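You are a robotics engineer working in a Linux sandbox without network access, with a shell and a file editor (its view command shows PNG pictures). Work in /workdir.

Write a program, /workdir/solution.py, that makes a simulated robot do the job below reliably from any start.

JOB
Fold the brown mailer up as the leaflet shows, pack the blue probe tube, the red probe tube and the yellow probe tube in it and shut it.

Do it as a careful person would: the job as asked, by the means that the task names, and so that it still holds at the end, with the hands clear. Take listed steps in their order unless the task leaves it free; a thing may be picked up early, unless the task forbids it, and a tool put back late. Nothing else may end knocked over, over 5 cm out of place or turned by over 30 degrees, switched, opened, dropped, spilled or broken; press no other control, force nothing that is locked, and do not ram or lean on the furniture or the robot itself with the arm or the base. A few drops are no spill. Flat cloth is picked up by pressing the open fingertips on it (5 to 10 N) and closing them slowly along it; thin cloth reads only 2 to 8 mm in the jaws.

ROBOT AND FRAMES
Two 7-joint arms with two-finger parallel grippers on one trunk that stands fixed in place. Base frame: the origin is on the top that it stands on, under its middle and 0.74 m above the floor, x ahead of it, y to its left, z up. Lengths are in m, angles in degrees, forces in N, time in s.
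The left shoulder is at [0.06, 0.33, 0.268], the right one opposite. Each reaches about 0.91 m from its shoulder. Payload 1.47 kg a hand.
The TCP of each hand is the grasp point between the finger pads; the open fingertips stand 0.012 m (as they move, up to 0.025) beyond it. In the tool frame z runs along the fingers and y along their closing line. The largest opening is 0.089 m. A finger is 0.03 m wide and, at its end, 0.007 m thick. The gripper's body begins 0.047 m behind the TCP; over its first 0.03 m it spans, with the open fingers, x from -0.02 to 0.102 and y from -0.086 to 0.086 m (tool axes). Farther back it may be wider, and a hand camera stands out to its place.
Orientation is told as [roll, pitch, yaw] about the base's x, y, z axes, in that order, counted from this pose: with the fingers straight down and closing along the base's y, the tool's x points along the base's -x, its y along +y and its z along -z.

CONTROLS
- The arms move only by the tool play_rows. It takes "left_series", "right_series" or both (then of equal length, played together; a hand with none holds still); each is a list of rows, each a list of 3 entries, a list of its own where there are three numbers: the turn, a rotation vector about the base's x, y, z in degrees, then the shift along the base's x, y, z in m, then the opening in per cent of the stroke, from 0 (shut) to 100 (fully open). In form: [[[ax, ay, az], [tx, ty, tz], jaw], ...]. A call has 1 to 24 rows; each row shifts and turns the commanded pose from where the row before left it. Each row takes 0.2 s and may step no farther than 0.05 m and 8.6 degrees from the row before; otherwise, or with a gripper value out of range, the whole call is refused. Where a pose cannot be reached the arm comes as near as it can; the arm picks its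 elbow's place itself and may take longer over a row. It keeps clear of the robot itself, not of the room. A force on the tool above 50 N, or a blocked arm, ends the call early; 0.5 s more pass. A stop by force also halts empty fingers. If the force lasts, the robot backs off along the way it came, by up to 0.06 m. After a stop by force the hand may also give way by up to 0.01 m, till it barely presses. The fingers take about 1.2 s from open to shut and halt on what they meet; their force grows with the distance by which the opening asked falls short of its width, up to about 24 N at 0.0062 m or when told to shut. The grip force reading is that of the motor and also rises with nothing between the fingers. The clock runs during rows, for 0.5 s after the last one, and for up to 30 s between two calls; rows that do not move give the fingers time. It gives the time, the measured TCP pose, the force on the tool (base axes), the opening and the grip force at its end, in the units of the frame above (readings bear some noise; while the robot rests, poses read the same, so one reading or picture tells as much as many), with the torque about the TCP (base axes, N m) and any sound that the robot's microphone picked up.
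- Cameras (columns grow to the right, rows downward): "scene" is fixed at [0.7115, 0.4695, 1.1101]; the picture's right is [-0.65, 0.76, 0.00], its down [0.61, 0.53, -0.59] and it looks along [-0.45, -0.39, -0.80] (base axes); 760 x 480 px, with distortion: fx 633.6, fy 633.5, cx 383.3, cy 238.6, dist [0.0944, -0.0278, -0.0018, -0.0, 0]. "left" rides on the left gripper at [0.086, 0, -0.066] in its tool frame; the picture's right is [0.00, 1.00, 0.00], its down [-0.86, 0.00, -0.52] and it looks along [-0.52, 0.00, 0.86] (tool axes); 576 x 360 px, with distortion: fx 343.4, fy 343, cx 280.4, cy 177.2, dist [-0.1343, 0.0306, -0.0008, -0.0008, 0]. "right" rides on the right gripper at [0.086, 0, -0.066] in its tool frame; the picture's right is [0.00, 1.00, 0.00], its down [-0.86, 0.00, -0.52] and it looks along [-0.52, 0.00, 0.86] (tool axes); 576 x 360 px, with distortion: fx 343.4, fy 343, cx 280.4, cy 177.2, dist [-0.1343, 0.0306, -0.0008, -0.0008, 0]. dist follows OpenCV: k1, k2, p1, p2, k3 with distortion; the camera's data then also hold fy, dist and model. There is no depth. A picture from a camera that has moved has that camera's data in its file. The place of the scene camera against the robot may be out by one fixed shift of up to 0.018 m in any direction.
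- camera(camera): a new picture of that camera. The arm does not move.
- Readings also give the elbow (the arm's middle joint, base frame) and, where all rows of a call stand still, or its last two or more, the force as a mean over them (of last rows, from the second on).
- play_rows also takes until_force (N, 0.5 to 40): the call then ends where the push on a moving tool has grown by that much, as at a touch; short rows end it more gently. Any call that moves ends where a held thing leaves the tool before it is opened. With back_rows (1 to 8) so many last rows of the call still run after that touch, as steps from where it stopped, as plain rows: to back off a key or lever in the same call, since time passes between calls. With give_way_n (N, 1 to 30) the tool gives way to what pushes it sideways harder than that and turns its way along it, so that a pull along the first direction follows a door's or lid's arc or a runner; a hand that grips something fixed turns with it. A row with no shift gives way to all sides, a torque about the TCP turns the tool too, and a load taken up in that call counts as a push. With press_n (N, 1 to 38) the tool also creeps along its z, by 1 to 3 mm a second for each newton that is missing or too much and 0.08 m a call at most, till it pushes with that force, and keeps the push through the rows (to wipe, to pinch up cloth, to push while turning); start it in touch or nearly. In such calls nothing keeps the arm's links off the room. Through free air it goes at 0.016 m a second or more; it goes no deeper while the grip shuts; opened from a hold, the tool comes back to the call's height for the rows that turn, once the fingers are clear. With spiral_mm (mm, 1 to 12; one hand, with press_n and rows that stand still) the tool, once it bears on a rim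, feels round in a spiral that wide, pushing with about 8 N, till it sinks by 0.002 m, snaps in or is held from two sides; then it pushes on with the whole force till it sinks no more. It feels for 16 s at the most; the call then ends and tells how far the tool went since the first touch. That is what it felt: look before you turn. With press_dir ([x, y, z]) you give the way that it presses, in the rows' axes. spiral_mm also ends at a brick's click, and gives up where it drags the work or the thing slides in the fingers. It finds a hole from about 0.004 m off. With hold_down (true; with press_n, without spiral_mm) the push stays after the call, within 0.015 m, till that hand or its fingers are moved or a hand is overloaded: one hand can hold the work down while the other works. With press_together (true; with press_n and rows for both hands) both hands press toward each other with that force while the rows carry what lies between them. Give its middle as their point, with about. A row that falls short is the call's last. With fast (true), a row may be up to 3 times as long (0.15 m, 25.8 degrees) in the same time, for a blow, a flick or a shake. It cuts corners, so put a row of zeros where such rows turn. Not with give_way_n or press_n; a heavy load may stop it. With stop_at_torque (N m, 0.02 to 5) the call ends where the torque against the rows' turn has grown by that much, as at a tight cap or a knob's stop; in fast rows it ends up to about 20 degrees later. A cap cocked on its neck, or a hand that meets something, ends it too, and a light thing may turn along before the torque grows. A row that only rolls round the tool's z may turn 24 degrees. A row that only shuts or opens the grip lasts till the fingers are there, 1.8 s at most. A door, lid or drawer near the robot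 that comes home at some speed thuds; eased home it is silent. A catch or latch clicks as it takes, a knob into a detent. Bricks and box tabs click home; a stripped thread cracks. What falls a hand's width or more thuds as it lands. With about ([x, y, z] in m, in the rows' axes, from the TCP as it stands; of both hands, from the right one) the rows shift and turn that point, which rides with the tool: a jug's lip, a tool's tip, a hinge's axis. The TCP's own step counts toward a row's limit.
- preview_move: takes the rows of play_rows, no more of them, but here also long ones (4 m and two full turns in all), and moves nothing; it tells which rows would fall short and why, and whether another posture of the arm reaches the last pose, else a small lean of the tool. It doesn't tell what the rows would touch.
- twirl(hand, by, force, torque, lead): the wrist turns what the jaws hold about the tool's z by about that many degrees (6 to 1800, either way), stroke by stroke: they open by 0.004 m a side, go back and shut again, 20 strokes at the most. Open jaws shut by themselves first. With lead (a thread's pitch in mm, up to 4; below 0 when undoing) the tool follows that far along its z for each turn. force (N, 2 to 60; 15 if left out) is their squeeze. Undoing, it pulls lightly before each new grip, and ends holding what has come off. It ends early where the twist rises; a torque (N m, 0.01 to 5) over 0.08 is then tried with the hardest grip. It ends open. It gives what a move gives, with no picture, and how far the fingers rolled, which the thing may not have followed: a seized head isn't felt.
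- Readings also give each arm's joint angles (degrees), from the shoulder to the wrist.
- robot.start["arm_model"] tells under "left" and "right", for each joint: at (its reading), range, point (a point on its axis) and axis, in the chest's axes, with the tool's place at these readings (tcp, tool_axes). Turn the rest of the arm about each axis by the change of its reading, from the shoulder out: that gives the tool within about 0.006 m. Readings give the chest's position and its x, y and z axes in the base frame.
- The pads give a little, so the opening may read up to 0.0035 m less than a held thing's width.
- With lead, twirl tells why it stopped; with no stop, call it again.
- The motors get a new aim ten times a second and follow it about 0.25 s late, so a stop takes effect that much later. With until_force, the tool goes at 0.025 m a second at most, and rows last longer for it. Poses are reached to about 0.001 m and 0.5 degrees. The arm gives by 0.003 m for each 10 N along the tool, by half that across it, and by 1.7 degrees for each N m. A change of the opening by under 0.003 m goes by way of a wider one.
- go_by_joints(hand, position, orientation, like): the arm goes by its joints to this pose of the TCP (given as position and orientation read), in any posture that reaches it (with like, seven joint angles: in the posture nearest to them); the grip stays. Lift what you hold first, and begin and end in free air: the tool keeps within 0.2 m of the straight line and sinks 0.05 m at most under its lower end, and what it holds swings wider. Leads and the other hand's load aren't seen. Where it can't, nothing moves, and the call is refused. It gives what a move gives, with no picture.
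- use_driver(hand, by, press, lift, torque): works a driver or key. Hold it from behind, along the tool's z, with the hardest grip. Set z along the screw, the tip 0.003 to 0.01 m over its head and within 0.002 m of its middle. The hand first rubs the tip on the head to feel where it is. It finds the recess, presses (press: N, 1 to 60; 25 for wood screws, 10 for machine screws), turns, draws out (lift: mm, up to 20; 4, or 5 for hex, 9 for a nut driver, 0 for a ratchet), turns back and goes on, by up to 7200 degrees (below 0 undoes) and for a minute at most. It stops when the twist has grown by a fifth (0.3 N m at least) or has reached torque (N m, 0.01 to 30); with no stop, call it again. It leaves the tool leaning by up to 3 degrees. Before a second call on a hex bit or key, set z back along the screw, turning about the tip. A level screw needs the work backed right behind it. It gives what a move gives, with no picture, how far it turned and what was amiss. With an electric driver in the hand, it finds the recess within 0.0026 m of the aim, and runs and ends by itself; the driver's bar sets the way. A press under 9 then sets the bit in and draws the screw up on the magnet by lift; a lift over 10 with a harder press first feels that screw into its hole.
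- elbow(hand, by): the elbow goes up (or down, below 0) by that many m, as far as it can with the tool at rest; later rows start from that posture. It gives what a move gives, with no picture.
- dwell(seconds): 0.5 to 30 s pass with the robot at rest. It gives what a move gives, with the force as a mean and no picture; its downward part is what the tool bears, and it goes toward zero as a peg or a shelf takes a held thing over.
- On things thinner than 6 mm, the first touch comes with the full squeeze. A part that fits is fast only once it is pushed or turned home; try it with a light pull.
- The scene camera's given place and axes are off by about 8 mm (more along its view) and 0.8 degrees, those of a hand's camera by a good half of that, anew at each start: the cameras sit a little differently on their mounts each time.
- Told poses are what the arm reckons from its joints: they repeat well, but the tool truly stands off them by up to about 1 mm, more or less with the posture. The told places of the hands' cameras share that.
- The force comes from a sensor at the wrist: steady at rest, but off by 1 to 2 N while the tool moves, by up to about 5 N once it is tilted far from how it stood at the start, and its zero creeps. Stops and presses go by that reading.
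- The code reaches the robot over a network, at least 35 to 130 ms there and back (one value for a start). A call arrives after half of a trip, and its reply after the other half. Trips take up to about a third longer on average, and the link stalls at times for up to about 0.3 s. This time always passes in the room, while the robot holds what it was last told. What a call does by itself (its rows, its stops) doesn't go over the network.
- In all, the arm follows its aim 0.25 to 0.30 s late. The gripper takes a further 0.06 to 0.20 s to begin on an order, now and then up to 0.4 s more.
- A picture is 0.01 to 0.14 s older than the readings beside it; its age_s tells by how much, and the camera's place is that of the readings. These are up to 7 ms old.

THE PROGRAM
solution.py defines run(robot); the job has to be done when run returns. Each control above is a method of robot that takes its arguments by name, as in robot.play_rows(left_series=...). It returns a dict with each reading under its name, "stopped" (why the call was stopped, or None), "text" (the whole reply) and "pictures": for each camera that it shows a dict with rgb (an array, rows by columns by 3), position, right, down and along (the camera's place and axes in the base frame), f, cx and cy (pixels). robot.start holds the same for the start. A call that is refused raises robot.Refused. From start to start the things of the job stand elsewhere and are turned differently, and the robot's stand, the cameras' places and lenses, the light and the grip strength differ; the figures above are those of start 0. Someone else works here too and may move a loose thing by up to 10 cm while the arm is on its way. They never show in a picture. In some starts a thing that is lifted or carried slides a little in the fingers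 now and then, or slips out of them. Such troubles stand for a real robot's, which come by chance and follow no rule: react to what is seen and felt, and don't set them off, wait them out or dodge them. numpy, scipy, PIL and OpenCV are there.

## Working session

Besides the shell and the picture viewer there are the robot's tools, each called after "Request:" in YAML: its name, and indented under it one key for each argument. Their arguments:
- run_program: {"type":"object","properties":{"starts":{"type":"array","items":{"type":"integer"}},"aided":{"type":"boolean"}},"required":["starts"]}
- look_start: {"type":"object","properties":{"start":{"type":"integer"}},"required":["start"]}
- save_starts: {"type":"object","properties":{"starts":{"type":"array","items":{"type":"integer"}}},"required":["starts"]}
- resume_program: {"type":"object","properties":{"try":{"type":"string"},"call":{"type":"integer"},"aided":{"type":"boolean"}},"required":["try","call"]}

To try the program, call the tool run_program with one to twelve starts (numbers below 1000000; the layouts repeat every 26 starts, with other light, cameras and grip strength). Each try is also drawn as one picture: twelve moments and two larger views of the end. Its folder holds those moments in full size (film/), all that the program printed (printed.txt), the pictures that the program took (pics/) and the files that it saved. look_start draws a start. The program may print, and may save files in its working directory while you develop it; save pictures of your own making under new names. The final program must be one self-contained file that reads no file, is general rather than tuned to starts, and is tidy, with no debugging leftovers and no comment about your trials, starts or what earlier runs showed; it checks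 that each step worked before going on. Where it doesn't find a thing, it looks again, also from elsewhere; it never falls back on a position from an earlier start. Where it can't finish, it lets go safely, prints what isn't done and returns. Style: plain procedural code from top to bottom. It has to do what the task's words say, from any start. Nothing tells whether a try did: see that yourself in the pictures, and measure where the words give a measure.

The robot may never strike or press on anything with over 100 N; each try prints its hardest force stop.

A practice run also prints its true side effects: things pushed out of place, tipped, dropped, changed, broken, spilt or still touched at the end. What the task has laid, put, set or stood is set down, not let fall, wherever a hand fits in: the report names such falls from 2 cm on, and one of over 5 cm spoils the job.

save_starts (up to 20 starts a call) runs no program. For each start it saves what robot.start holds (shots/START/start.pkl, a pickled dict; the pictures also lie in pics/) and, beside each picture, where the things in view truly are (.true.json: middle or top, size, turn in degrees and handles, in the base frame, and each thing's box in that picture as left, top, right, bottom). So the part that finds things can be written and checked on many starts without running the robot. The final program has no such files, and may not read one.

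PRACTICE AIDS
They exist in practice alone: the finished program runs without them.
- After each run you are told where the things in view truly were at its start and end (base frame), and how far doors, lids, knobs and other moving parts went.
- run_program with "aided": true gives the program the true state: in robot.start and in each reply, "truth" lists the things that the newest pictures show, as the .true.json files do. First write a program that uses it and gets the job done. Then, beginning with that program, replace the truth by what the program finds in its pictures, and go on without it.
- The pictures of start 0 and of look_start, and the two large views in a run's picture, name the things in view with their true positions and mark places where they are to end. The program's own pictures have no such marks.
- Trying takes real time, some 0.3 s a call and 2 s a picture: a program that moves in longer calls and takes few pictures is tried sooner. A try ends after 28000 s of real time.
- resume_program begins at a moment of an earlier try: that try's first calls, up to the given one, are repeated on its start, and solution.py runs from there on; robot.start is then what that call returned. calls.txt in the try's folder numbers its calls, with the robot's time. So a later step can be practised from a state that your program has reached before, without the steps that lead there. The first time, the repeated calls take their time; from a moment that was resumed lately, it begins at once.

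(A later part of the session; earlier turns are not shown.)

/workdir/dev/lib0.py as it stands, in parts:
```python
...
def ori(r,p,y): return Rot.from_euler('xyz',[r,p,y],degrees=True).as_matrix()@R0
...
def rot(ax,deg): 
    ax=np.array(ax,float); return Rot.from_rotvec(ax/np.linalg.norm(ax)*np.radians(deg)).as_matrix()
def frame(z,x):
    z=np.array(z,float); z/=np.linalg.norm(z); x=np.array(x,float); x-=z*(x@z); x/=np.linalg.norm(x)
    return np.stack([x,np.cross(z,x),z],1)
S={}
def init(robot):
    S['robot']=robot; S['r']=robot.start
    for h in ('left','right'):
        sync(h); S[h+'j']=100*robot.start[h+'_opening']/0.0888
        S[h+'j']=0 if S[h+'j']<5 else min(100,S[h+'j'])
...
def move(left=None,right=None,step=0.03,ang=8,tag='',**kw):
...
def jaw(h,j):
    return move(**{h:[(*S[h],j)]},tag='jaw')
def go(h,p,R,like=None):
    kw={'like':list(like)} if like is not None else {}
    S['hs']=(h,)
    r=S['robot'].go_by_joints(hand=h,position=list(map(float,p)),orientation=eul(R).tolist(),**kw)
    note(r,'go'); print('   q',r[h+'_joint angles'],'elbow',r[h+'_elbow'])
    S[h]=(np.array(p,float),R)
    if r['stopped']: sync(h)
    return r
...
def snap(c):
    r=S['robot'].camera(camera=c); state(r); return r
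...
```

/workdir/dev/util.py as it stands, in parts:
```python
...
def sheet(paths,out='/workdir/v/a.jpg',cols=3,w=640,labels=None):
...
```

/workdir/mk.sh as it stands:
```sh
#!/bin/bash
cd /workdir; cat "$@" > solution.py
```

Request:
run_program:
  starts: [5]
  aided: true

```text
start 5: the program ran to its end; ended at 22 s after 22 calls; force stops 0; side effects: mailer is still touched; mailer front is still touched; mailer right dust is still touched; picture: runs/004_start5/film.png
truly, at the start (base frame, m): brown mailer middle [0.27, 0.134, 0.002], turned 90.0 degrees; blue probe tube middle [0.093, -0.12, 0.009], turned -179.0 degrees; red probe tube middle [0.178, -0.173, 0.009], turned 173.0 degrees; yellow probe tube middle [0.231, -0.255, 0.009], turned 178.0 degrees; brown mailer front wall middle [0.348, 0.133, 0.002], turned to -0.0 degrees (shut 90.0, open 0.0); brown mailer left front ear middle [0.347, -0.004, 0.002], turned to -0.0 degrees (shut 90.0, open 0.0); brown mailer right front ear middle [0.347, 0.271, 0.002], turned to -0.0 degrees (shut 90.0, open 0.0); brown mailer left outer wall middle [0.27, -0.015, 0.002], turned to -0.0 degrees (shut 90.0, open 0.0); brown mailer left wall top middle [0.27, -0.048, 0.002], turned to 0.0 degrees (shut 90.0, open 0.0); brown mailer left inner wall middle [0.27, -0.08, 0.002], turned to 0.0 degrees (shut 90.0, open 0.0); brown mailer right outer wall middle [0.27, 0.283, 0.002], turned to -0.0 degrees (shut 90.0, open 0.0); brown mailer back wall middle [0.191, 0.134, 0.002], turned to -0.0 degrees (shut 90.0, open 0.0); brown mailer left back ear middle [0.193, -0.004, 0.002], turned to 0.0 degrees (shut 90.0, open 0.0); brown mailer right wall top middle [0.27, 0.315, 0.002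], turned to 0.0 degrees (shut 90.0, open 0.0); brown mailer right inner wall middle [0.27, 0.347, 0.002], turned to 0.0 degrees (shut 90.0, open 0.0); brown mailer lid middle [0.115, 0.134, 0.002], turned to -0.0 degrees (shut 90.0, open 0.0)
truly, at the end (base frame, m): brown mailer middle [0.268, 0.134, 0.018], turned 91.0 degrees; blue probe tube middle [0.093, -0.12, 0.009], turned -179.0 degrees; brown mailer inside top [0.264, 0.134, 0.019], turned 91.0 degrees; red probe tube middle [0.178, -0.173, 0.009], turned 173.0 degrees; yellow probe tube middle [0.231, -0.255, 0.009], turned 178.0 degrees; brown mailer left outer wall middle [0.27, -0.014, 0.003], turned to 7.3 degrees (shut 90.0, open 0.0); brown mailer front wall middle [0.346, 0.135, 0.024], turned to 7.1 degrees (shut 90.0, open 0.0); brown mailer left back ear middle [0.193, -0.003, 0.002], turned to 7.0 degrees (shut 90.0, open 0.0); brown mailer left wall top middle [0.271, -0.047, 0.003], turned to -0.0 degrees (shut 90.0, open 0.0); brown mailer right front ear middle [0.342, 0.271, 0.041], turned to -0.0 degrees (shut 90.0, open 0.0); brown mailer left front ear middle [0.347, -0.002, 0.007], turned to 1.4 degrees (shut 90.0, open 0.0); brown mailer left inner wall middle [0.271, -0.079, 0.003], turned to -0.0 degrees (shut 90.0, open 0.0); brown mailer back wall middle [0.189, 0.133, 0.016], turned to 1.7 degrees (shut 90.0, open 0.0); brown mailer left lid wing middle [0.115, 0.003, 0.002], turned to 6.4 degrees (shut 90.0, open 0.0); brown mailer right outer wall middle [0.266, 0.282, 0.037], turned to 0.0 degrees (shut 90.0, open 0.0); brown mailer lid middle [0.113, 0.132, 0.016], turned to 0.0 degrees (shut 90.0, open 0.0)
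truly, parts that move: brown mailer front wall turns from 90 (shut) to 0 (open) degrees: -0 at the start, -0 to 7.1 on the way, 7.1 at the end; brown mailer left front ear turns from 90 (shut) to 0 (open) degrees: -0 at the start, -0 to 3.2 on the way, 1.4 at the end; brown mailer right front ear turns from 90 (shut) to 0 (open) degrees: -0 at the start, -0 to -0 on the way, -0 at the end; brown mailer left outer wall turns from 90 (shut) to 0 (open) degrees: -0 at the start, -0 to 7.3 on the way, 7.3 at the end; brown mailer left wall top turns from 90 (shut) to 0 (open) degrees: 0 at the start, 0 to 0 on the way, -0 at the end; brown mailer left inner wall turns from 90 (shut) to 0 (open) degrees: 0 at the start, 0 to 0 on the way, -0 at the end; brown mailer right outer wall turns from 90 (shut) to 0 (open) degrees: -0 at the start, -0 to -0 on the way, 0 at the end; brown mailer back wall turns from 90 (shut) to 0 (open) degrees: -0 at the start, -0 to 1.7 on the way, 1.7 at the end
lid=-0, right front ear=-0, tuck flap=-0
[17.3]  l:[0.3851, 0.1838, -0.026] [0.0, 59.7, -0.3] F[0.2, -0.1, -0.3] o0.0 ["left joints allow a turn about the tool's z of: [60.0, -360.0]"]
     M [0.27, 0.134, 0.002] yaw 90.0 tilt 0, back wall=0, front wall=0, left back ear=0, left front ear=0, left inner wall=-0, left lid wing=0, left outer wall=0, left wall top=-0, lid=-0, right front ear=-0, right outer wall=0
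     M [0.27, 0.134, 0.002] yaw 90.0 tilt 0, back wall=0, front wall=0, left back ear=0, left front ear=0, left inner wall=-0, left lid wing=0, left outer wall=0, left wall top=-0, lid=-0, right front ear=-0, right outer wall=0
[18.3]  l:[0.3854, 0.1835, -0.0161] [0.0, 59.8, -0.2] F[0.4, 0.1, -0.2] o0.0 ["left joints allow a turn about the tool's z of: [60.0, -360.0]"]
     M [0.27, 0.134, 0.002] yaw 90.0 tilt 0, back wall=0, front wall=0, left back ear=0, left front ear=0, left inner wall=-0, left lid wing=0, left outer wall=0, left wall top=-0, lid=-0, right front ear=-0, right outer wall=0
[19.2]  l:[0.3855, 0.1836, -0.0065] [0.0, 59.8, -0.2] F[0.5, 0.3, -0.8] o0.0 ["left joints allow a turn about the tool's z of: [60.0, -360.0]"]
     M [0.27, 0.134, 0.004] yaw 90.0 tilt 1, back wall=0, front wall=1, left back ear=1, left front ear=0, left inner wall=-0, left lid wing=1, left outer wall=1, left wall top=-0, lid=-0, right front ear=-0, right outer wall=0
[20.1]  l:[0.3852, 0.1835, 0.0038] [0.0, 59.7, -0.3] F[0.4, -0.2, -1.4] o0.0 ["left joints allow a turn about the tool's z of: [60.0, -360.0]"]
     M [0.269, 0.134, 0.01] yaw 90.0 tilt 4, back wall=1, front wall=3, left back ear=4, left front ear=2, left inner wall=-0, left lid wing=3, left outer wall=4, left wall top=-0, lid=-0, right front ear=-0, right outer wall=0
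[21.0]  l:[0.3854, 0.1838, 0.0133] [0.1, 59.8, -0.1] F[0.2, 0.2, -1.6] o0.0 ["left joints allow a turn about the tool's z of: [60.0, -360.0]"]
     M [0.269, 0.134, 0.015] yaw 91.0 tilt 6, back wall=1, front wall=4, left back ear=6, left front ear=3, left inner wall=-0, left lid wing=5, left outer wall=6, left wall top=-0, lid=0, right front ear=-0, right outer wall=0
[21.8]  l:[0.3857, 0.1837, 0.0227] [0.1, 59.7, -0.1] F[0.7, -0.3, -3.3] o0.0 ["left joints allow a turn about the tool's z of: [70.0, -360.0]"]
     M [0.268, 0.134, 0.018] yaw 91.0 tilt 7, back wall=2, front wall=7, left back ear=7, left front ear=1, left inner wall=-0, left lid wing=6, left outer wall=7, left wall top=-0, lid=0, right front ear=-0, right outer wall=0
```

```bash
cd /workdir; cut -c1-330 runs/004_start5/printed.txt | head -24; ls runs/004_start5/pics; cd dev; python3 -c "
from util import *
f=sorted(glob.glob('../runs/004_start5/pics/*.png'))[4:]
sheet([f[0],f[1],f[2],f[3],f[-1],'../runs/004_start5/film/'+sorted(os.listdir('../runs/004_start5/film'))[-1]])"
```

```text
     M [0.27, 0.134, 0.002] yaw 90.0 tilt 0, back wall=-0, front wall=-0, left back ear=0, left front ear=-0, left inner wall=0, left outer wall=-0, left wall top=0, lid=-0, right front ear=-0, right inner wall=0, right outer wall=-0, right wall top=0
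[3.1] go l:[0.45, 0.2002, 0.2002] [0.1, 45.2, 0.0] F[0.1, -0.3, -0.1] o0.0888 
   q [-36.1, 86.2, 104.9, 82.7, -44.8, 130.5, -111.1] elbow [0.325, 0.4611, 0.301]
[7.3] go r:[0.2498, 0.0436, 0.1514] [0.1, -30.0, 89.8] F[-0.2, 0.3, -0.5] o0.0888 
   q [-22.5, 44.7, 102.0, 133.8, 118.0, -39.3, 26.3] elbow [0.263, -0.3581, 0.4839]
[9.3] jaw r:[0.2499, 0.0437, 0.1513] [0.1, -30.0, 89.8] F[-0.8, 0.0, -0.4] o0.0 ["right joints allow a turn about the tool's z of: [200.0, -210.0]"]
[11.3] jaw l:[0.4499, 0.2, 0.2] [0.1, 45.2, 0.0] F[0.3, -0.4, -0.4] o0.0 ["left joints allow a turn about the tool's z of: [80.0, -340.0]"]
[12.7]  r:[0.2495, 0.0306, 0.0425] [0.2, -30.0, 89.9] F[-0.4, -0.1, -0.7] o0.0 ["right joints allow a turn about the tool's z of: [210.0, -230.0]"]
[14.4]  r:[0.2504, 0.0318, 0.0316] [0.1, -29.9, 89.8] F[-0.3, -1.0, 1.1] o0.0 ["right joints allow a turn about the tool's z of: [210.0, -220.0]", "stopped in row 5 (right hand): the force on the tool changed by as much as was asked; the commanded pose now lies on the row's line, as far along as the tool got"]
     M [0.27, 0.134, 0.002] yaw 90.0 tilt 0, back wall=0, front wall=0, left back ear=0, left front ear=0, left inner wall=-0, left lid wing=0, left outer wall=0, left wall top=-0, lid=-0, right front ear=-0, tuck flap=-0
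     M [0.27, 0.134, 0.002] yaw 90.0 tilt 0, back wall=0, front wall=0, left back ear=0, left front ear=0, left inner wall=-0, left lid wing=0, left outer wall=0, left wall top=-0, lid=-0, right front ear=-0, tuck flap=-0
[17.3]  l:[0.3851, 0.1838, -0.026] [0.0, 59.7, -0.3] F[0.2, -0.1, -0.3] o0.0 ["left joints allow a turn about the tool's z of: [60.0, -360.0]"]
     M [0.27, 0.134, 0.002] yaw 90.0 tilt 0, back wall=0, front wall=0, left back ear=0, left front ear=0, left inner wall=-0, left lid wing=0, left outer wall=0, left wall top=-0, lid=-0, right front ear=-0, right outer wall=0
     M [0.27, 0.134, 0.002] yaw 90.0 tilt 0, back wall=0, front wall=0, left back ear=0, left front ear=0, left inner wall=-0, left lid wing=0, left outer wall=0, left wall top=-0, lid=-0, right front ear=-0, right outer wall=0
[18.3]  l:[0.3854, 0.1835, -0.0161] [0.0, 59.8, -0.2] F[0.4, 0.1, -0.2] o0.0 ["left joints allow a turn about the tool's z of: [60.0, -360.0]"]
     M [0.27, 0.134, 0.002] yaw 90.0 tilt 0, back wall=0, front wall=0, left back ear=0, left front ear=0, left inner wall=-0, left lid wing=0, left outer wall=0, left wall top=-0, lid=-0, right front ear=-0, right outer wall=0
[19.2]  l:[0.3855, 0.1836, -0.0065] [0.0, 59.8, -0.2] F[0.5, 0.3, -0.8] o0.0 ["left joints allow a turn about the tool's z of: [60.0, -360.0]"]
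     M [0.27, 0.134, 0.004] yaw 90.0 tilt 1, back wall=0, front wall=1, left back ear=1, left front ear=0, left inner wall=-0, left lid wing=1, left outer wall=1, left wall top=-0, lid=-0, right front ear=-0, right outer wall=0
[20.1]  l:[0.3852, 0.1835, 0.0038] [0.0, 59.7, -0.3] F[0.4, -0.2, -1.4] o0.0 ["left joints allow a turn about the tool's z of: [60.0, -360.0]"]
     M [0.269, 0.134, 0.01] yaw 90.0 tilt 4, back wall=1, front wall=3, left back ear=4, left front ear=2, left inner wall=-0, left lid wing=3, left outer wall=4, left wall top=-0, lid=-0, right front ear=-0, right outer wall=0
[21.0]  l:[0.3854, 0.1838, 0.0133] [0.1, 59.8, -0.1] F[0.2, 0.2, -1.6] o0.0 ["left joints allow a turn about the tool's z of: [60.0, -360.0]"]
     M [0.269, 0.134, 0.015] yaw 91.0 tilt 6, back wall=1, front wall=4, left back ear=6, left front ear=3, left inner wall=-0, left lid wing=5, left outer wall=6, left wall top=-0, lid=0, right front ear=-0, right outer wall=0
[21.8]  l:[0.3857, 0.1837, 0.0227] [0.1, 59.7, -0.1] F[0.7, -0.3, -3.3] o0.0 ["left joints allow a turn about the tool's z of: [70.0, -360.0]"]
     M [0.268, 0.134, 0.018] yaw 91.0 tilt 7, back wall=2, front wall=7, left back ear=7, left front ear=1, left inner wall=-0, left lid wing=6, left outer wall=7, left wall top=-0, lid=0, right front ear=-0, right outer wall=0
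000_left.json
000_left.png
000_right.json
000_right.png
000_scene.json
000_scene.png
001_scene.json
001_scene.png
010_scene.json
010_scene.png
011_right.json
011_right.png
013_left.json
013_left.png
014_scene.json
014_scene.png
016_left.json
016_left.png
018_left.json
018_left.png
020_left.json
020_left.png
022_left.json
022_left.png
024_left.json
024_left.png
```

View /workdir/v/a.jpg

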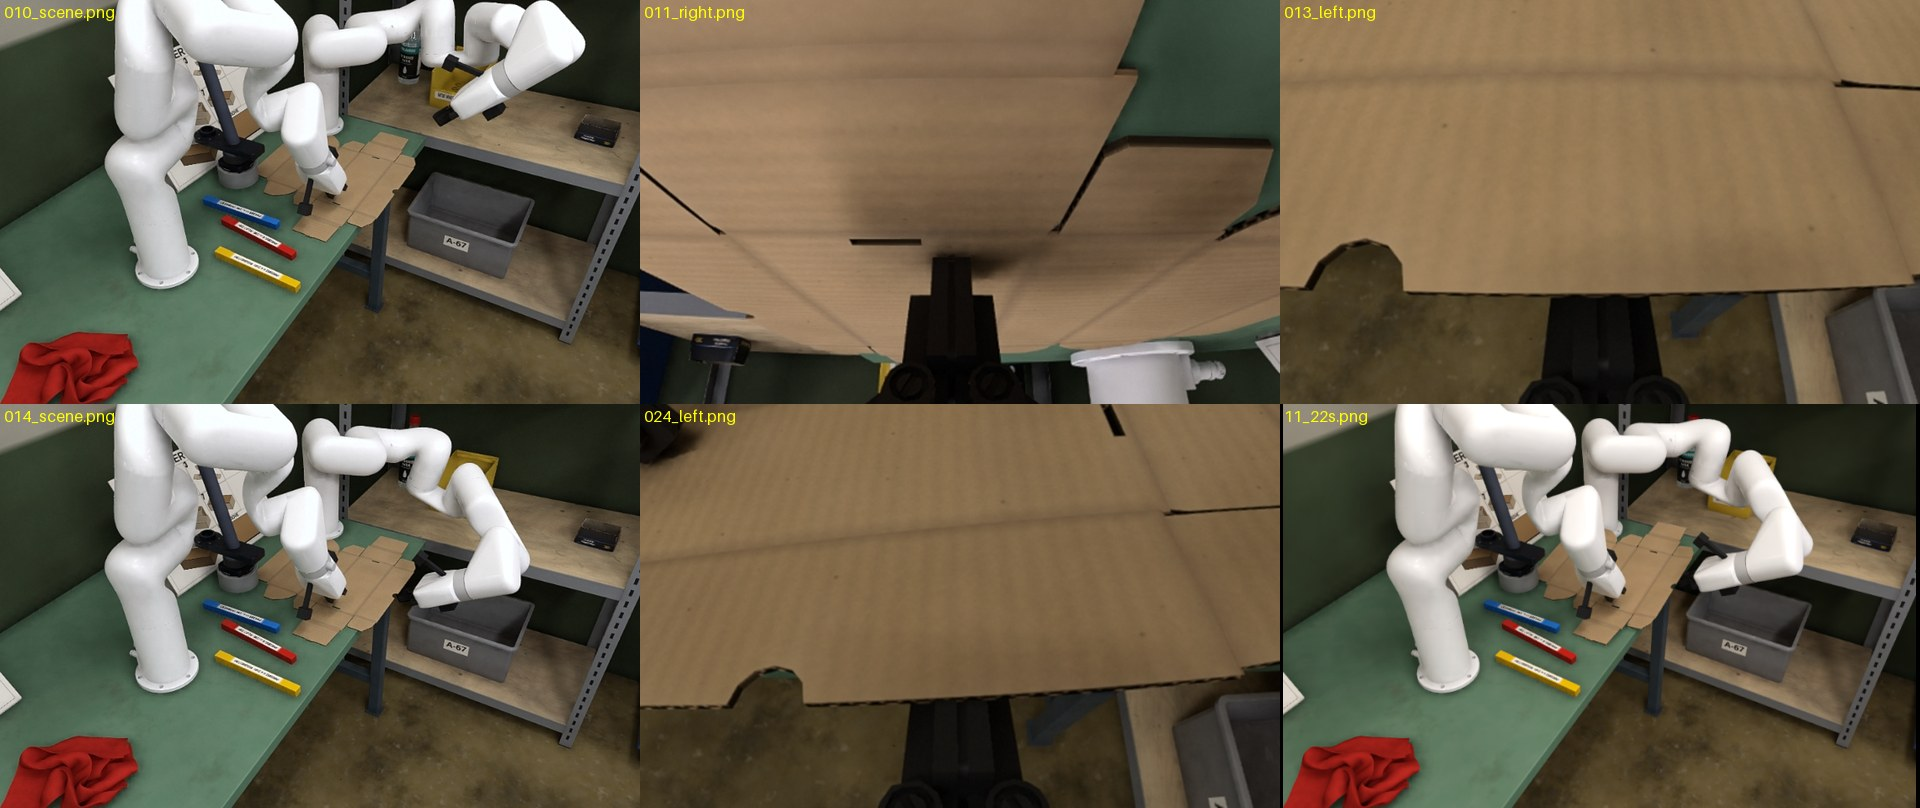

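```bash
cd /workdir; cat > dev/ik.py <<'EOF'
LO=np.array([-175,-116,-175,-3,-175,-95,-175.]); HI=np.array([175,118,175,181,175,178,175.])
PT=np.array([[0.06,0,0.268],[0.06,0,0.268],[0.06,0,0.5611],[0.1125,0,0.5611],[0.0351,0,0.9035],[0.0351,0,0.9035],[-0.041,0,1.0005]])
def fk(h,q):
    s=1 if h=='left' else -1
    R=np.eye(3); t=np.zeros(3); P=[];A=[]
    for i in range(7):
        p=PT[i]+[0,0.33*s,0]; c,n=np.cos(np.radians(q[i])),np.sin(np.radians(q[i]))
        if i%2: a=np.array([0,1.,0]); M=np.array([[c,0,n],[0,1,0],[-n,0,c]])
        else: a=np.array([0,0,-s*1.]); n*=-s; M=np.array([[c,-n,0],[n,c,0],[0,0,1]])
        P.append(R@p+t);A.append(R@a)
        t=t+R@(p-M@p); R=R@M
    return R@np.array([-0.041,0.33*s,1.1503])+t,R@np.diag([-1.,-1,1]),np.array(P),np.array(A)
def ik(h,p,R,q0,pref=None,it=60):
    q=np.array(q0,float)
    for k in range(it):
        t,T,P,A=fk(h,q)
        e=np.r_[p-t,0.2*Rot.from_matrix(R@T.T).as_rotvec()]
        J=np.r_[np.cross(A,t-P).T,0.2*A.T]
        Ji=J.T@np.linalg.inv(J@J.T+1e-5*np.eye(6))
        dq=np.degrees(Ji@e)
        if pref is not None and k<it-8:
            dq+=(np.eye(7)-Ji@J)@(0.3*np.array([1,1,1,0,1,0,0])*(pref-q))
        dq*=min(1,15/max(1e-9,np.abs(dq).max()))
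        q=np.clip(q+dq,LO+2,HI-2)
        if np.abs(dq).max()<0.02: break
    return q,np.linalg.norm(e)
def posture(h,p,R):
    s=1 if h=='left' else -1
    w=p-R[:,2]*0.25
    az=-s*np.degrees(np.arctan2(w[1]-0.33*s,w[0]-0.06))
    best=None
    for q7 in (-120,0,120):
        pref=np.array([az,0,0,110,0,70,q7])
        q,e=ik(h,p,R,pref,pref)
        c=e*1e4+abs(q[2])+abs(q[4])+abs(q[0]-az)
        if best is None or c<best[0]: best=(c,q,e)
    return best[1],best[2]
def gop(h,p,R):
    q,e=posture(h,np.array(p,float),R); print('   like',np.round(q),round(e,4))
    return go(h,p,R,np.round(q,1).tolist())
EOF
cat > dev/t1.py <<'EOF'
exec(open('/workdir/dev/lib0.py').read()); exec(open('/workdir/dev/ik.py').read())
print(fk('left',[32.5, -7.9, 8.3, 109.3, 1.1, 78.4, -139.6])[:2],fk('right',[82.0, -30.7, -68.8, 124.3, -30.3, 70.5, -152.7])[0])
U=np.array([1.,0,0]); V=np.array([0,1.,0]); Z=np.array([0,0,1.])
for h in ('left','right'):
  for sx in (1,-1):
    for sk in (0,30,-30):
      print(h,sx,sk)
      for a in (0,45,90,135):
        d=U*np.cos(np.radians(a))+Z*np.sin(np.radians(a))
        R=frame(-d*np.cos(np.radians(sk))+V*np.sin(np.radians(sk)),V*sx)
        p=np.array([0.319,0.10,0])+d*0.05
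        q,e=posture(h,p,R); print('   ',a,np.round(q),round(e,3))
EOF
python3 dev/t1.py
```

```text
(array([0.38965598, 0.03895819, 0.32651246]), array([[-9.99995799e-01,  1.80575810e-03,  2.26755162e-03],
       [ 1.80443534e-03,  9.99998201e-01, -5.85255333e-04],
       [-2.26860437e-03, -5.81161224e-04, -9.99997258e-01]])) [ 0.48267737 -0.31034834  0.23240363]
left 1 0
    0 [ 16.  81.   7.  55.  23. 129. 112.] 0.0
    45 [ 23.  32.   4. 111.  17.  79. 107.] 0.0
    90 [ 42.  -2.   0. 154.   0.  28. 132.] 0.0
    135 [  71.   -2.   -7.  164.  -98.   40. -115.] 0.0
left 1 30
    0 [ 32. 103.   7.  11.   2. 155.  99.] 0.01
    45 [ 39.  42.  -0.  96.  -1.  94. 116.] 0.0
    90 [ 55.  13.  -3. 133. -20.  59. 156.] 0.0
    135 [  81.   15.   -8.  145.  -54.   61. -139.] 0.0
left 1 -30
    0 [  2.  67.   9.  87.  37. 107. 113.] 0.0
    45 [  8.  27.   8. 126.  40.  69.  90.] 0.0
    90 [ 31.  -4.   5. 159.  77.  25.  55.] 0.0
    135 [ 57.  45.  -1. 175.  13. -91. 128.] 0.0
left -1 0
    0 [ 16.  81.   7.  55.  23. 129. -68.] 0.0
    45 [ 23.  32.   4. 111.  17.  79. -73.] 0.0
    90 [ 42.  -2.  -0. 154.  -0.  28. -48.] 0.0
    135 [ 71.  -2.  -7. 164. -98.  40.  65.] 0.0
left -1 30
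    0 [ 32. 104.   8.  10.   1. 156. -81.] 0.01
    45 [ 39.  42.  -0.  96.  -1.  94. -64.] 0.0
    90 [ 55.  13.  -3. 133. -20.  59. -24.] 0.0
    135 [ 81.  15.  -8. 145. -54.  61.  41.] 0.0
left -1 -30
    0 [  2.  67.   9.  87.  37. 107. -67.] 0.0
    45 [  8.  27.   8. 126.  40.  69. -90.] 0.0
    90 [  31.   -4.    5.  159.   77.   25. -125.] 0.0
    135 [ 57.  45.  -1. 176.  13. -91. -52.] 0.0
right 1 0
    0 [ 22. 104.  59.  23.   0. 127. -32.] 0.051
    45 [ 37.  51.   8.  79.  23.  86. -55.] 0.0
    90 [ 59.  21.  -0. 121.   0.  37. -31.] 0.0
    135 [ 90.  24. -14. 129. -71.  41.  48.] 0.0
right 1 30
    0 [ 17.  78.  19.  67.  48. 100. -51.] 0.0
    45 [ 24.  39.  15. 107.  48.  61. -74.] 0.0
    90 [  41.   18.   20.  134.   72.   10. -101.] 0.0
    135 [  69.   17.   -0.  141. -136.   34.   97.] 0.0
right 1 -30
    0 [ 38. 102.  39.   8.  -2. 144. -51.] 0.102
    45 [ 48.  75.   9.  35.   3. 120. -48.] 0.014
    90 [ 67.  40.  -3.  89. -11.  78. -21.] 0.0
    135 [ 91.  41. -11. 102. -38.  73.  26.] 0.0
right -1 0
    0 [ 22.  98.  41.  31.  12. 126. 141.] 0.061
    45 [ 37.  51.   8.  79.  23.  86. 125.] 0.0
    90 [ 59.  21.  -0. 121.   0.  37. 149.] 0.0
    135 [  90.   24.  -14.  129.  -71.   41. -132.] 0.0
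right -1 30
    0 [ 17.  78.  19.  67.  48. 100. 129.] 0.0
    45 [ 24.  39.  15. 107.  48.  61. 106.] 0.0
    90 [ 41.  18.  20. 134.  72.  10.  79.] 0.0
    135 [ 84.  37.  -2. 146.  41. -53. 120.] 0.0
right -1 -30
    0 [ 35.  96.  32.  24.   1. 143. 128.] 0.126
    45 [ 48.  76.   8.  34.   4. 121. 132.] 0.014
    90 [ 67.  40.  -3.  89. -11.  78. 159.] 0.0
    135 [  91.   41.  -11.  102.  -38.   73. -154.] 0.0
```

```bash
cd /workdir; cat > dev/e2.py <<'EOF'
def run(robot):
    init(robot)
    C=np.array([0.27,0.1335,0.0015]); U=np.array([1.,0,0]); V=np.array([0,1.,0]); Z=np.array([0,0,1.])
    H=C+U*0.049-V*0.04
    def pose(a,r=0.061):
        d=U*np.cos(np.radians(a))+Z*np.sin(np.radians(a))
        return H+d*r,frame(-d,-V)
    gop('right',[0.35,-0.25,0.25],rot([1,0,0],20)@ori(0,0,90))
    gop('left',pose(0,0.13)[0]+Z*0.1,pose(0)[1])
    jaw('left',40)
    move(left=[pose(0,0.13),pose(0)])
    jaw('left',0); snap('right')
    a0=0
    for a in (20,45,70,90,110,125):
        move(left=[pose(b) for b in np.arange(a0+5,a+1,5)]); a0=a
        print(S['r']['left_ft_torque'],S['r']['left_joint angles'])
        snap('right')
        jaw('left',100); print(S['r']['left_ft_torque']); snap('right')
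        if a<125: jaw('left',0)
    move(left=[(pose(125)[0]+pose(125)[1][:,2]*-0.08,pose(125)[1])]); snap('right')
    robot.dwell(seconds=20); snap('right'); snap('scene')
EOF
cat >> dev/lib0.py <<'EOF'
def note(r,tag=''):
    S['r']=r
    ex=[l[:110] for l in r['text'].split('\n') if not l.startswith(('left_','right_','chest','time_s','truth','left joints al','right joints al'))]
    print(f"[{r['time_s']}] {tag}",*[f"{h[0]}:{r[h+'_position']} {r[h+'_orientation']} F{r[h+'_contact_force']} o{r[h+'_opening']}" for h in S.get('hs',('left','right'))],ex if ex else '')
def state(r=None):
    r=r or S['r']; out=[]
    for t in r.get('truth',[]):
        n=t['name'].replace('brown mailer','').strip()
        if 'now' in t:
            if abs(t['now'])>=0.5: out.append(f"{n}={t['now']:.0f}")
        elif n=='': out.append(f"M {t['centre']} yaw {t['yaw']} tilt {t.get('tilt')}")
    print('    ',', '.join(sorted(out)))
EOF
./mk.sh dev/lib0.py dev/ik.py dev/e2.py
```

```text
(no output)
```

Request:
run_program:
  starts: [5]
  aided: true

```text
start 5: the program crashed; ended at 6 s after 2 calls; force stops 0; side effects: none; picture: runs/005_start5/film.png
truly, at the start (base frame, m): brown mailer middle [0.27, 0.134, 0.002], turned 90.0 degrees; blue probe tube middle [0.093, -0.12, 0.009], turned -179.0 degrees; red probe tube middle [0.178, -0.173, 0.009], turned 173.0 degrees; yellow probe tube middle [0.231, -0.255, 0.009], turned 178.0 degrees; brown mailer front wall middle [0.348, 0.133, 0.002], turned to -0.0 degrees (shut 90.0, open 0.0); brown mailer left front ear middle [0.347, -0.004, 0.002], turned to -0.0 degrees (shut 90.0, open 0.0); brown mailer right front ear middle [0.347, 0.271, 0.002], turned to -0.0 degrees (shut 90.0, open 0.0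); brown mailer left outer wall middle [0.27, -0.015, 0.002], turned to -0.0 degrees (shut 90.0, open 0.0); brown mailer left wall top middle [0.27, -0.048, 0.002], turned to 0.0 degrees (shut 90.0, open 0.0); brown mailer left inner wall middle [0.27, -0.08, 0.002], turned to 0.0 degrees (shut 90.0, open 0.0); brown mailer right outer wall middle [0.27, 0.283, 0.002], turned to -0.0 degrees (shut 90.0, open 0.0); brown mailer back wall middle [0.191, 0.134, 0.002], turned to -0.0 degrees (shut 90.0, open 0.0); brown mailer left back ear middle [0.193, -0.004, 0.002], turned to 0.0 degrees (shut 90.0, open 0.0); brown mailer right wall top middle [0.27, 0.315, 0.002], turned to 0.0 degrees (shut 90.0, open 0.0); brown mailer right inner wall middle [0.27, 0.347, 0.002], turned to 0.0 degrees (shut 90.0, open 0.0); brown mailer lid middle [0.115, 0.134, 0.002], turned to -0.0 degrees (shut 90.0, open 0.0)
truly, at the end (base frame, m): brown mailer middle [0.27, 0.134, 0.002], turned 90.0 degrees; blue probe tube middle [0.093, -0.12, 0.009], turned -179.0 degrees; brown mailer inside top [0.266, 0.134, 0.003], turned 90.0 degrees; red probe tube middle [0.178, -0.173, 0.009], turned 173.0 degrees; yellow probe tube middle [0.231, -0.255, 0.009], turned 178.0 degrees; brown mailer front wall middle [0.348, 0.133, 0.002], turned to -0.0 degrees (shut 90.0, open 0.0); brown mailer left front ear middle [0.347, -0.004, 0.002], turned to -0.0 degrees (shut 90.0, open 0.0); brown mailer left inner wall middle [0.27, -0.08, 0.002], turned to 0.0 degrees (shut 90.0, open 0.0); brown mailer left wall top middle [0.27, -0.048, 0.002], turned to 0.0 degrees (shut 90.0, open 0.0); brown mailer right front ear middle [0.347, 0.271, 0.002], turned to -0.0 degrees (shut 90.0, open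 0.0); brown mailer left outer wall middle [0.27, -0.015, 0.002], turned to -0.0 degrees (shut 90.0, open 0.0); brown mailer right outer wall middle [0.27, 0.283, 0.002], turned to -0.0 degrees (shut 90.0, open 0.0); brown mailer back wall middle [0.191, 0.134, 0.002], turned to -0.0 degrees (shut 90.0, open 0.0); brown mailer left back ear middle [0.193, -0.004, 0.002], turned to 0.0 degrees (shut 90.0, open 0.0); brown mailer right wall top middle [0.27, 0.315, 0.002], turned to 0.0 degrees (shut 90.0, open 0.0); brown mailer right inner wall middle [0.27, 0.347, 0.002], turned to 0.0 degrees (shut 90.0, open 0.0)
truly, parts that move: brown mailer front wall turns from 90 (shut) to 0 (open) degrees: -0 at the start, -0 to -0 on the way, -0 at the end; brown mailer left front ear turns from 90 (shut) to 0 (open) degrees: -0 at the start, -0 to -0 on the way, -0 at the end; brown mailer right front ear turns from 90 (shut) to 0 (open) degrees: -0 at the start, -0 to -0 on the way, -0 at the end; brown mailer left outer wall turns from 90 (shut) to 0 (open) degrees: -0 at the start, -0 to -0 on the way, -0 at the end; brown mailer left wall top turns from 90 (shut) to 0 (open) degrees: 0 at the start, 0 to 0 on the way, 0 at the end; brown mailer left inner wall turns from 90 (shut) to 0 (open) degrees: 0 at the start, 0 to 0 on the way, 0 at the end; brown mailer right outer wall turns from 90 (shut) to 0 (open) degrees: -0 at the start, -0 to -0 on the way, -0 at the end; brown mailer back wall turns from 90 (shut) to 0 (open) degrees: -0 at the start, -0 to -0 on the way, -0 at the end
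   like [  5. -37.  -3. 148.  19.  69.  85.] 0.0
[5.4] go r:[0.3505, -0.2504, 0.2501] [-0.1, -20.0, 90.0] F[-0.3, -0.4, -0.2] o0.0888 
   q [3.0, -36.8, -1.6, 147.7, 20.3, 69.6, 84.5] elbow [-0.073, -0.3381, 0.5339]
   like [ 12.  95.  33.  15.  14. 153. -42.] 0.0261
Traceback (most recent call last):
  File "solution.py", line 133, in run
    gop('left',pose(0,0.13)[0]+Z*0.1,pose(0)[1])
    ~~~^^^^^^^^^^^^^^^^^^^^^^^^^^^^^^^^^^^^^^^^^
  File "solution.py", line 124, in gop
    return go(h,p,R,np.round(q,1).tolist())
  File "solution.py", line 55, in go
    r=S['robot'].go_by_joints(hand=h,position=list(map(float,p)),orientation=eul(R).tolist(),**kw)
Refused: it found no way there; nothing moved
```

```bash
cd /workdir; d=$(ls -d runs/* | tail -1); cut -c1-250 $d/printed.txt; cd dev; python3 -c "
from util import *
f=sorted(glob.glob('../$d/pics/*.png'))[3:]
sheet(f[-9:])"
```

```text
   like [  5. -37.  -3. 148.  19.  69.  85.] 0.0
[5.4] go r:[0.3505, -0.2504, 0.2501] [-0.1, -20.0, 90.0] F[-0.3, -0.4, -0.2] o0.0888 
   q [3.0, -36.8, -1.6, 147.7, 20.3, 69.6, 84.5] elbow [-0.073, -0.3381, 0.5339]
   like [ 12.  95.  33.  15.  14. 153. -42.] 0.0261
Traceback (most recent call last):
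  File "solution.py", line 133, in run
    gop('left',pose(0,0.13)[0]+Z*0.1,pose(0)[1])
    ~~~^^^^^^^^^^^^^^^^^^^^^^^^^^^^^^^^^^^^^^^^^
  File "solution.py", line 124, in gop
    return go(h,p,R,np.round(q,1).tolist())
  File "solution.py", line 55, in go
    r=S['robot'].go_by_joints(hand=h,position=list(map(float,p)),orientation=eul(R).tolist(),**kw)
Refused: it found no way there; nothing movedTraceback (most recent call last):
  File "<string>", line 4, in <module>
    sheet(f[-9:])
    ~~~~~^^^^^^^^
  File "/workdir/dev/util.py", line 21, in sheet
    h=int(w*ims[0].height/ims[0].width); rows=(len(ims)+cols-1)//cols
            ~~~^^^
IndexError: list index out of range
```

View /workdir/v/a.jpg

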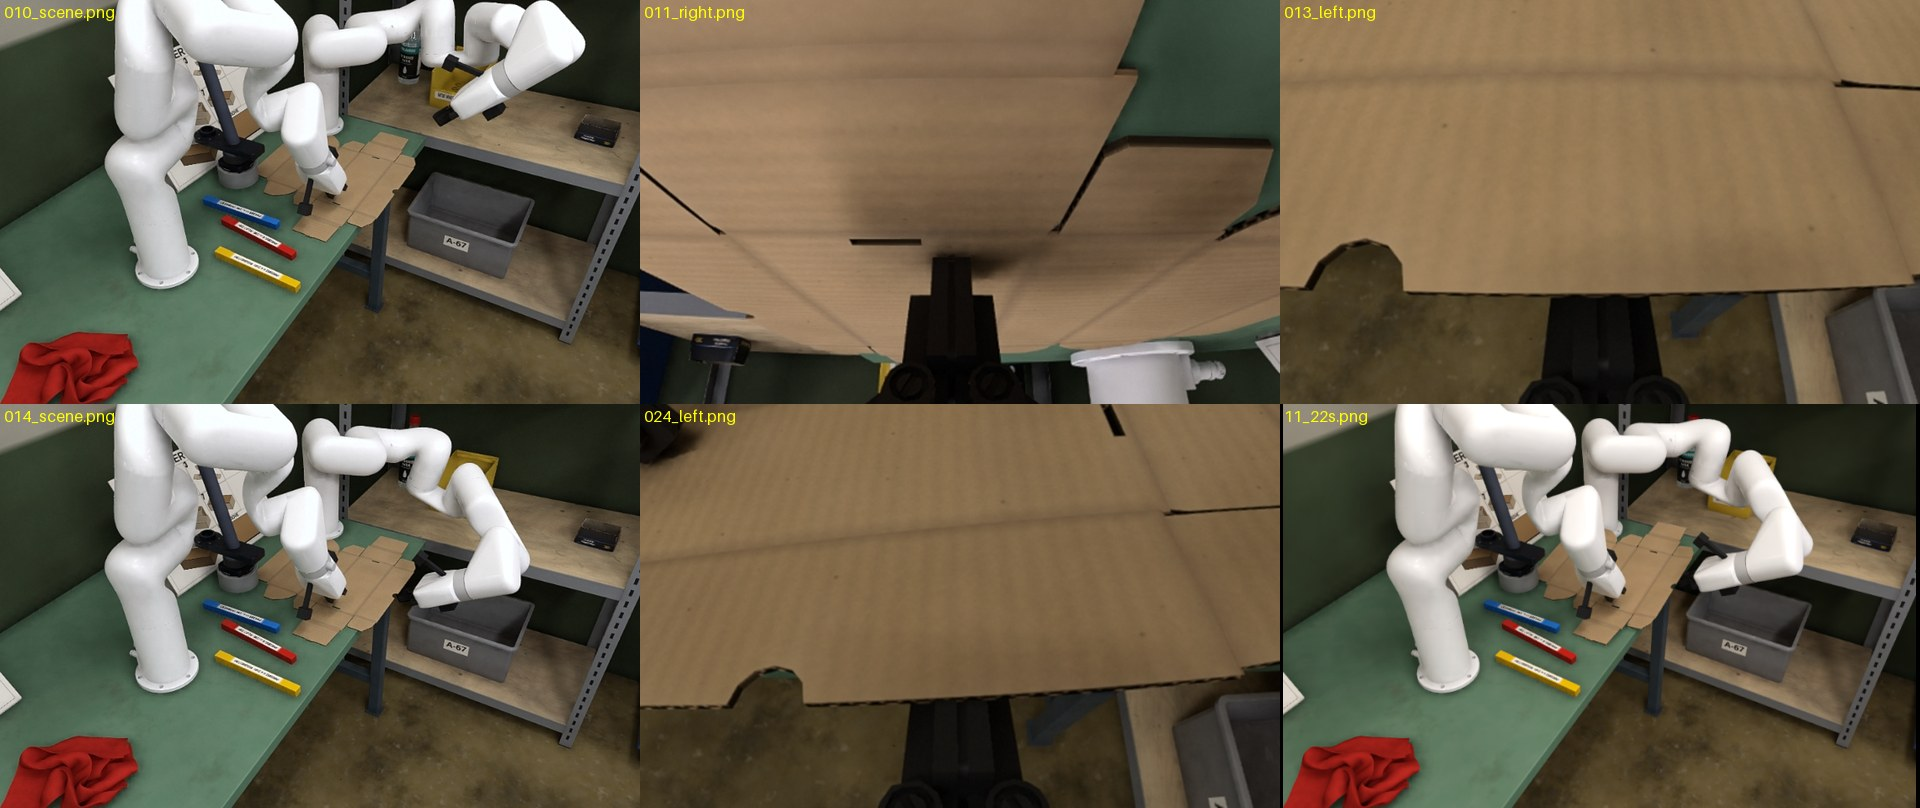

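```bash
cd /workdir; python3 - <<'EOF'
s=open('dev/e2.py').read()
s=s.replace("gop('left',pose(0,0.13)[0]+Z*0.1,pose(0)[1])","gop('left',*pose(40,0.15))")
s=s.replace("move(left=[pose(0,0.13),pose(0)])","move(left=[pose(20,0.11),pose(0,0.09),pose(0)])")
open('dev/e2.py','w').write(s)
EOF
./mk.sh dev/lib0.py dev/ik.py dev/e2.py
cat > last.sh <<'EOF'
#!/bin/bash
# last.sh [n pics] [cols] [w]
cd /workdir; d=$(ls -d runs/* | sort -V | tail -1); echo $d; cut -c1-250 $d/printed.txt | tail -${4:-80}; cd dev; python3 -c "
from util import *
f=sorted([x for x in glob.glob('../$d/pics/*.png') if not os.path.basename(x).startswith('000')])
if f: sheet(f[-${1:-9}:],cols=${2:-3},w=${3:-576})"
EOF
chmod +x last.sh
```

```text
(no output)
```

Request:
run_program:
  starts: [5]
  aided: true

```text
start 5: the program ran to its end; ended at 68 s after 40 calls; force stops 0; side effects: none; picture: runs/006_start5/film.png
truly, at the start (base frame, m): brown mailer middle [0.27, 0.134, 0.002], turned 90.0 degrees; blue probe tube middle [0.093, -0.12, 0.009], turned -179.0 degrees; red probe tube middle [0.178, -0.173, 0.009], turned 173.0 degrees; yellow probe tube middle [0.231, -0.255, 0.009], turned 178.0 degrees; brown mailer front wall middle [0.348, 0.133, 0.002], turned to -0.0 degrees (shut 90.0, open 0.0); brown mailer left front ear middle [0.347, -0.004, 0.002], turned to -0.0 degrees (shut 90.0, open 0.0); brown mailer right front ear middle [0.347, 0.271, 0.002], turned to -0.0 degrees (shut 90.0, open 0.0); brown mailer left outer wall middle [0.27, -0.015, 0.002], turned to -0.0 degrees (shut 90.0, open 0.0); brown mailer left wall top middle [0.27, -0.048, 0.002], turned to 0.0 degrees (shut 90.0, open 0.0); brown mailer left inner wall middle [0.27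, -0.08, 0.002], turned to 0.0 degrees (shut 90.0, open 0.0); brown mailer right outer wall middle [0.27, 0.283, 0.002], turned to -0.0 degrees (shut 90.0, open 0.0); brown mailer back wall middle [0.191, 0.134, 0.002], turned to -0.0 degrees (shut 90.0, open 0.0); brown mailer left back ear middle [0.193, -0.004, 0.002], turned to 0.0 degrees (shut 90.0, open 0.0); brown mailer right wall top middle [0.27, 0.315, 0.002], turned to 0.0 degrees (shut 90.0, open 0.0); brown mailer right inner wall middle [0.27, 0.347, 0.002], turned to 0.0 degrees (shut 90.0, open 0.0); brown mailer lid middle [0.115, 0.134, 0.002], turned to -0.0 degrees (shut 90.0, open 0.0)
truly, at the end (base frame, m): brown mailer middle [0.27, 0.134, 0.002], turned 90.0 degrees; blue probe tube middle [0.093, -0.12, 0.009], turned -179.0 degrees; brown mailer inside top [0.266, 0.134, 0.003], turned 90.0 degrees; red probe tube middle [0.178, -0.173, 0.009], turned 173.0 degrees; yellow probe tube middle [0.231, -0.255, 0.009], turned 178.0 degrees; brown mailer back wall middle [0.191, 0.134, 0.002], turned to -0.0 degrees (shut 90.0, open 0.0); brown mailer front wall middle [0.348, 0.133, 0.002], turned to -0.0 degrees (shut 90.0, open 0.0); brown mailer left outer wall middle [0.27, -0.015, 0.002], turned to -0.0 degrees (shut 90.0, open 0.0); brown mailer left back ear middle [0.193, -0.004, 0.002], turned to 0.0 degrees (shut 90.0, open 0.0); brown mailer left front ear middle [0.347, -0.004, 0.002], turned to -0.0 degrees (shut 90.0, open 0.0); brown mailer left wall top middle [0.27, -0.048, 0.002], turned to 0.0 degrees (shut 90.0, open 0.0); brown mailer lid middle [0.115, 0.134, 0.002], turned to -0.0 degrees (shut 90.0, open 0.0); brown mailer left inner wall middle [0.27, -0.08, 0.002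], turned to 0.0 degrees (shut 90.0, open 0.0); brown mailer left lid wing middle [0.115, 0.004, 0.002], turned to 0.0 degrees (shut 90.0, open 0.0); brown mailer right outer wall middle [0.27, 0.283, 0.002], turned to -0.0 degrees (shut 90.0, open 0.0); brown mailer right back ear middle [0.193, 0.271, 0.002], turned to 0.0 degrees (shut 90.0, open 0.0)
truly, parts that move: brown mailer front wall turns from 90 (shut) to 0 (open) degrees: -0 at the start, -0 to -0 on the way, -0 at the end; brown mailer left front ear turns from 90 (shut) to 0 (open) degrees: -0 at the start, -0 to -0 on the way, -0 at the end; brown mailer right front ear turns from 90 (shut) to 0 (open) degrees: -0 at the start, -0 to -0 on the way, -0 at the end; brown mailer left outer wall turns from 90 (shut) to 0 (open) degrees: -0 at the start, -0 to -0 on the way, -0 at the end; brown mailer left wall top turns from 90 (shut) to 0 (open) degrees: 0 at the start, 0 to 0 on the way, 0 at the end; brown mailer left inner wall turns from 90 (shut) to 0 (open) degrees: 0 at the start, 0 to 0 on the way, 0 at the end; brown mailer right outer wall turns from 90 (shut) to 0 (open) degrees: -0 at the start, -0 to -0 on the way, -0 at the end; brown mailer back wall turns from 90 (shut) to 0 (open) degrees: -0 at the start, -0 to -0 on the way, -0 at the end
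3.9, 2.8, 107.3, -58.8]
     M [0.27, 0.134, 0.002] yaw 90.0 tilt 0
[16.4] jaw l:[0.4052, 0.0953, 0.0285] [66.8, -0.1, 90.0] F[0.5, -0.1, 0.0] o0.0883 
[-0.01, 0.05, -0.01]
     M [0.27, 0.134, 0.002] yaw 90.0 tilt 0
[18.5] jaw l:[0.4052, 0.0953, 0.0285] [66.8, -0.1, 90.0] F[0.3, 0.0, -0.3] o0.0 
[20.1]  l:[0.3917, 0.0957, 0.0505] [41.7, -0.1, 89.8] F[0.2, -0.4, -0.1] o0.0 
[0.05, 0.04, -0.05] [-3.0, 37.8, 32.9, 105.7, 0.3, 78.7, -59.5]
     M [0.27, 0.134, 0.002] yaw 90.0 tilt 0
[22.2] jaw l:[0.391, 0.095, 0.0513] [41.7, -0.1, 89.8] F[0.4, 0.1, -0.1] o0.0888 
[-0.02, 0.06, 0.0]
     M [0.27, 0.134, 0.002] yaw 90.0 tilt 0
[24.2] jaw l:[0.391, 0.095, 0.0511] [41.7, -0.1, 89.8] F[0.3, 0.2, -0.1] o0.0 
[25.9]  l:[0.3688, 0.0951, 0.0652] [16.6, 0.0, 90.0] F[0.3, 0.1, -0.1] o0.0 
[-0.02, 0.05, 0.0] [-4.6, 12.9, 37.8, 132.6, 1.5, 51.0, -57.6]
     M [0.27, 0.134, 0.002] yaw 90.0 tilt 0
[28.6] jaw l:[0.3692, 0.0951, 0.0652] [16.6, 0.0, 89.9] F[0.1, 0.1, -0.2] o0.0888 
[-0.01, 0.02, 0.0]
     M [0.27, 0.134, 0.002] yaw 90.0 tilt 0
[30.6] jaw l:[0.3692, 0.0951, 0.065] [16.6, 0.0, 89.9] F[0.0, -0.1, -0.1] o0.0 
[32.2]  l:[0.3482, 0.0945, 0.0686] [-3.5, -0.1, 90.1] F[0.1, 0.1, -0.1] o0.0 
[-0.01, 0.02, 0.01] [-1.2, -3.3, 41.8, 151.0, -0.3, 28.9, -49.1]
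     M [0.27, 0.134, 0.002] yaw 90.0 tilt 0
[34.3] jaw l:[0.3485, 0.0947, 0.0693] [-3.5, -0.1, 90.1] F[0.0, -0.2, -0.1] o0.0888 
[0.03, 0.0, 0.0]
     M [0.27, 0.134, 0.002] yaw 90.0 tilt 0
[36.4] jaw l:[0.3484, 0.0947, 0.0692] [-3.5, -0.1, 90.1] F[0.0, 0.1, -0.1] o0.0 
[37.8]  l:[0.3278, 0.0948, 0.0649] [-23.4, -0.1, 90.2] F[0.0, 0.0, -0.3] o0.0 
[0.02, -0.01, 0.0] [-13.9, -16.1, 61.9, 164.2, -23.3, 8.6, -18.2]
     M [0.27, 0.134, 0.002] yaw 90.0 tilt 0
[39.9] jaw l:[0.3275, 0.0948, 0.065] [-23.4, -0.1, 90.2] F[-0.1, -0.1, -0.2] o0.0888 
[0.01, -0.01, 0.0]
     M [0.27, 0.134, 0.002] yaw 90.0 tilt 0
[42.0] jaw l:[0.3275, 0.0948, 0.0649] [-23.4, -0.1, 90.2] F[0.0, -0.2, 0.0] o0.0 
[43.9]  l:[0.3136, 0.095, 0.0577] [-38.2, 0.1, 90.0] F[-0.3, -0.3, -0.6] o0.0 
[0.04, -0.07, 0.03] [1.2, -9.7, 50.2, 161.5, -90.3, 21.9, 48.0]
     M [0.27, 0.134, 0.002] yaw 90.0 tilt 0
[45.9] jaw l:[0.3133, 0.0949, 0.0577] [-38.1, 0.1, 89.9] F[-0.2, 0.0, 0.1] o0.0888 
[0.01, 0.0, 0.01]
     M [0.27, 0.134, 0.002] yaw 90.0 tilt 0
[47.2]  l:[0.2673, 0.0944, 0.1235] [-38.2, 0.1, 90.0] F[0.1, -0.1, -0.3] o0.0888 
     M [0.27, 0.134, 0.002] yaw 90.0 tilt 0
     M [0.27, 0.134, 0.002] yaw 90.0 tilt 0
     M [0.27, 0.134, 0.002] yaw 90.0 tilt 0
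```

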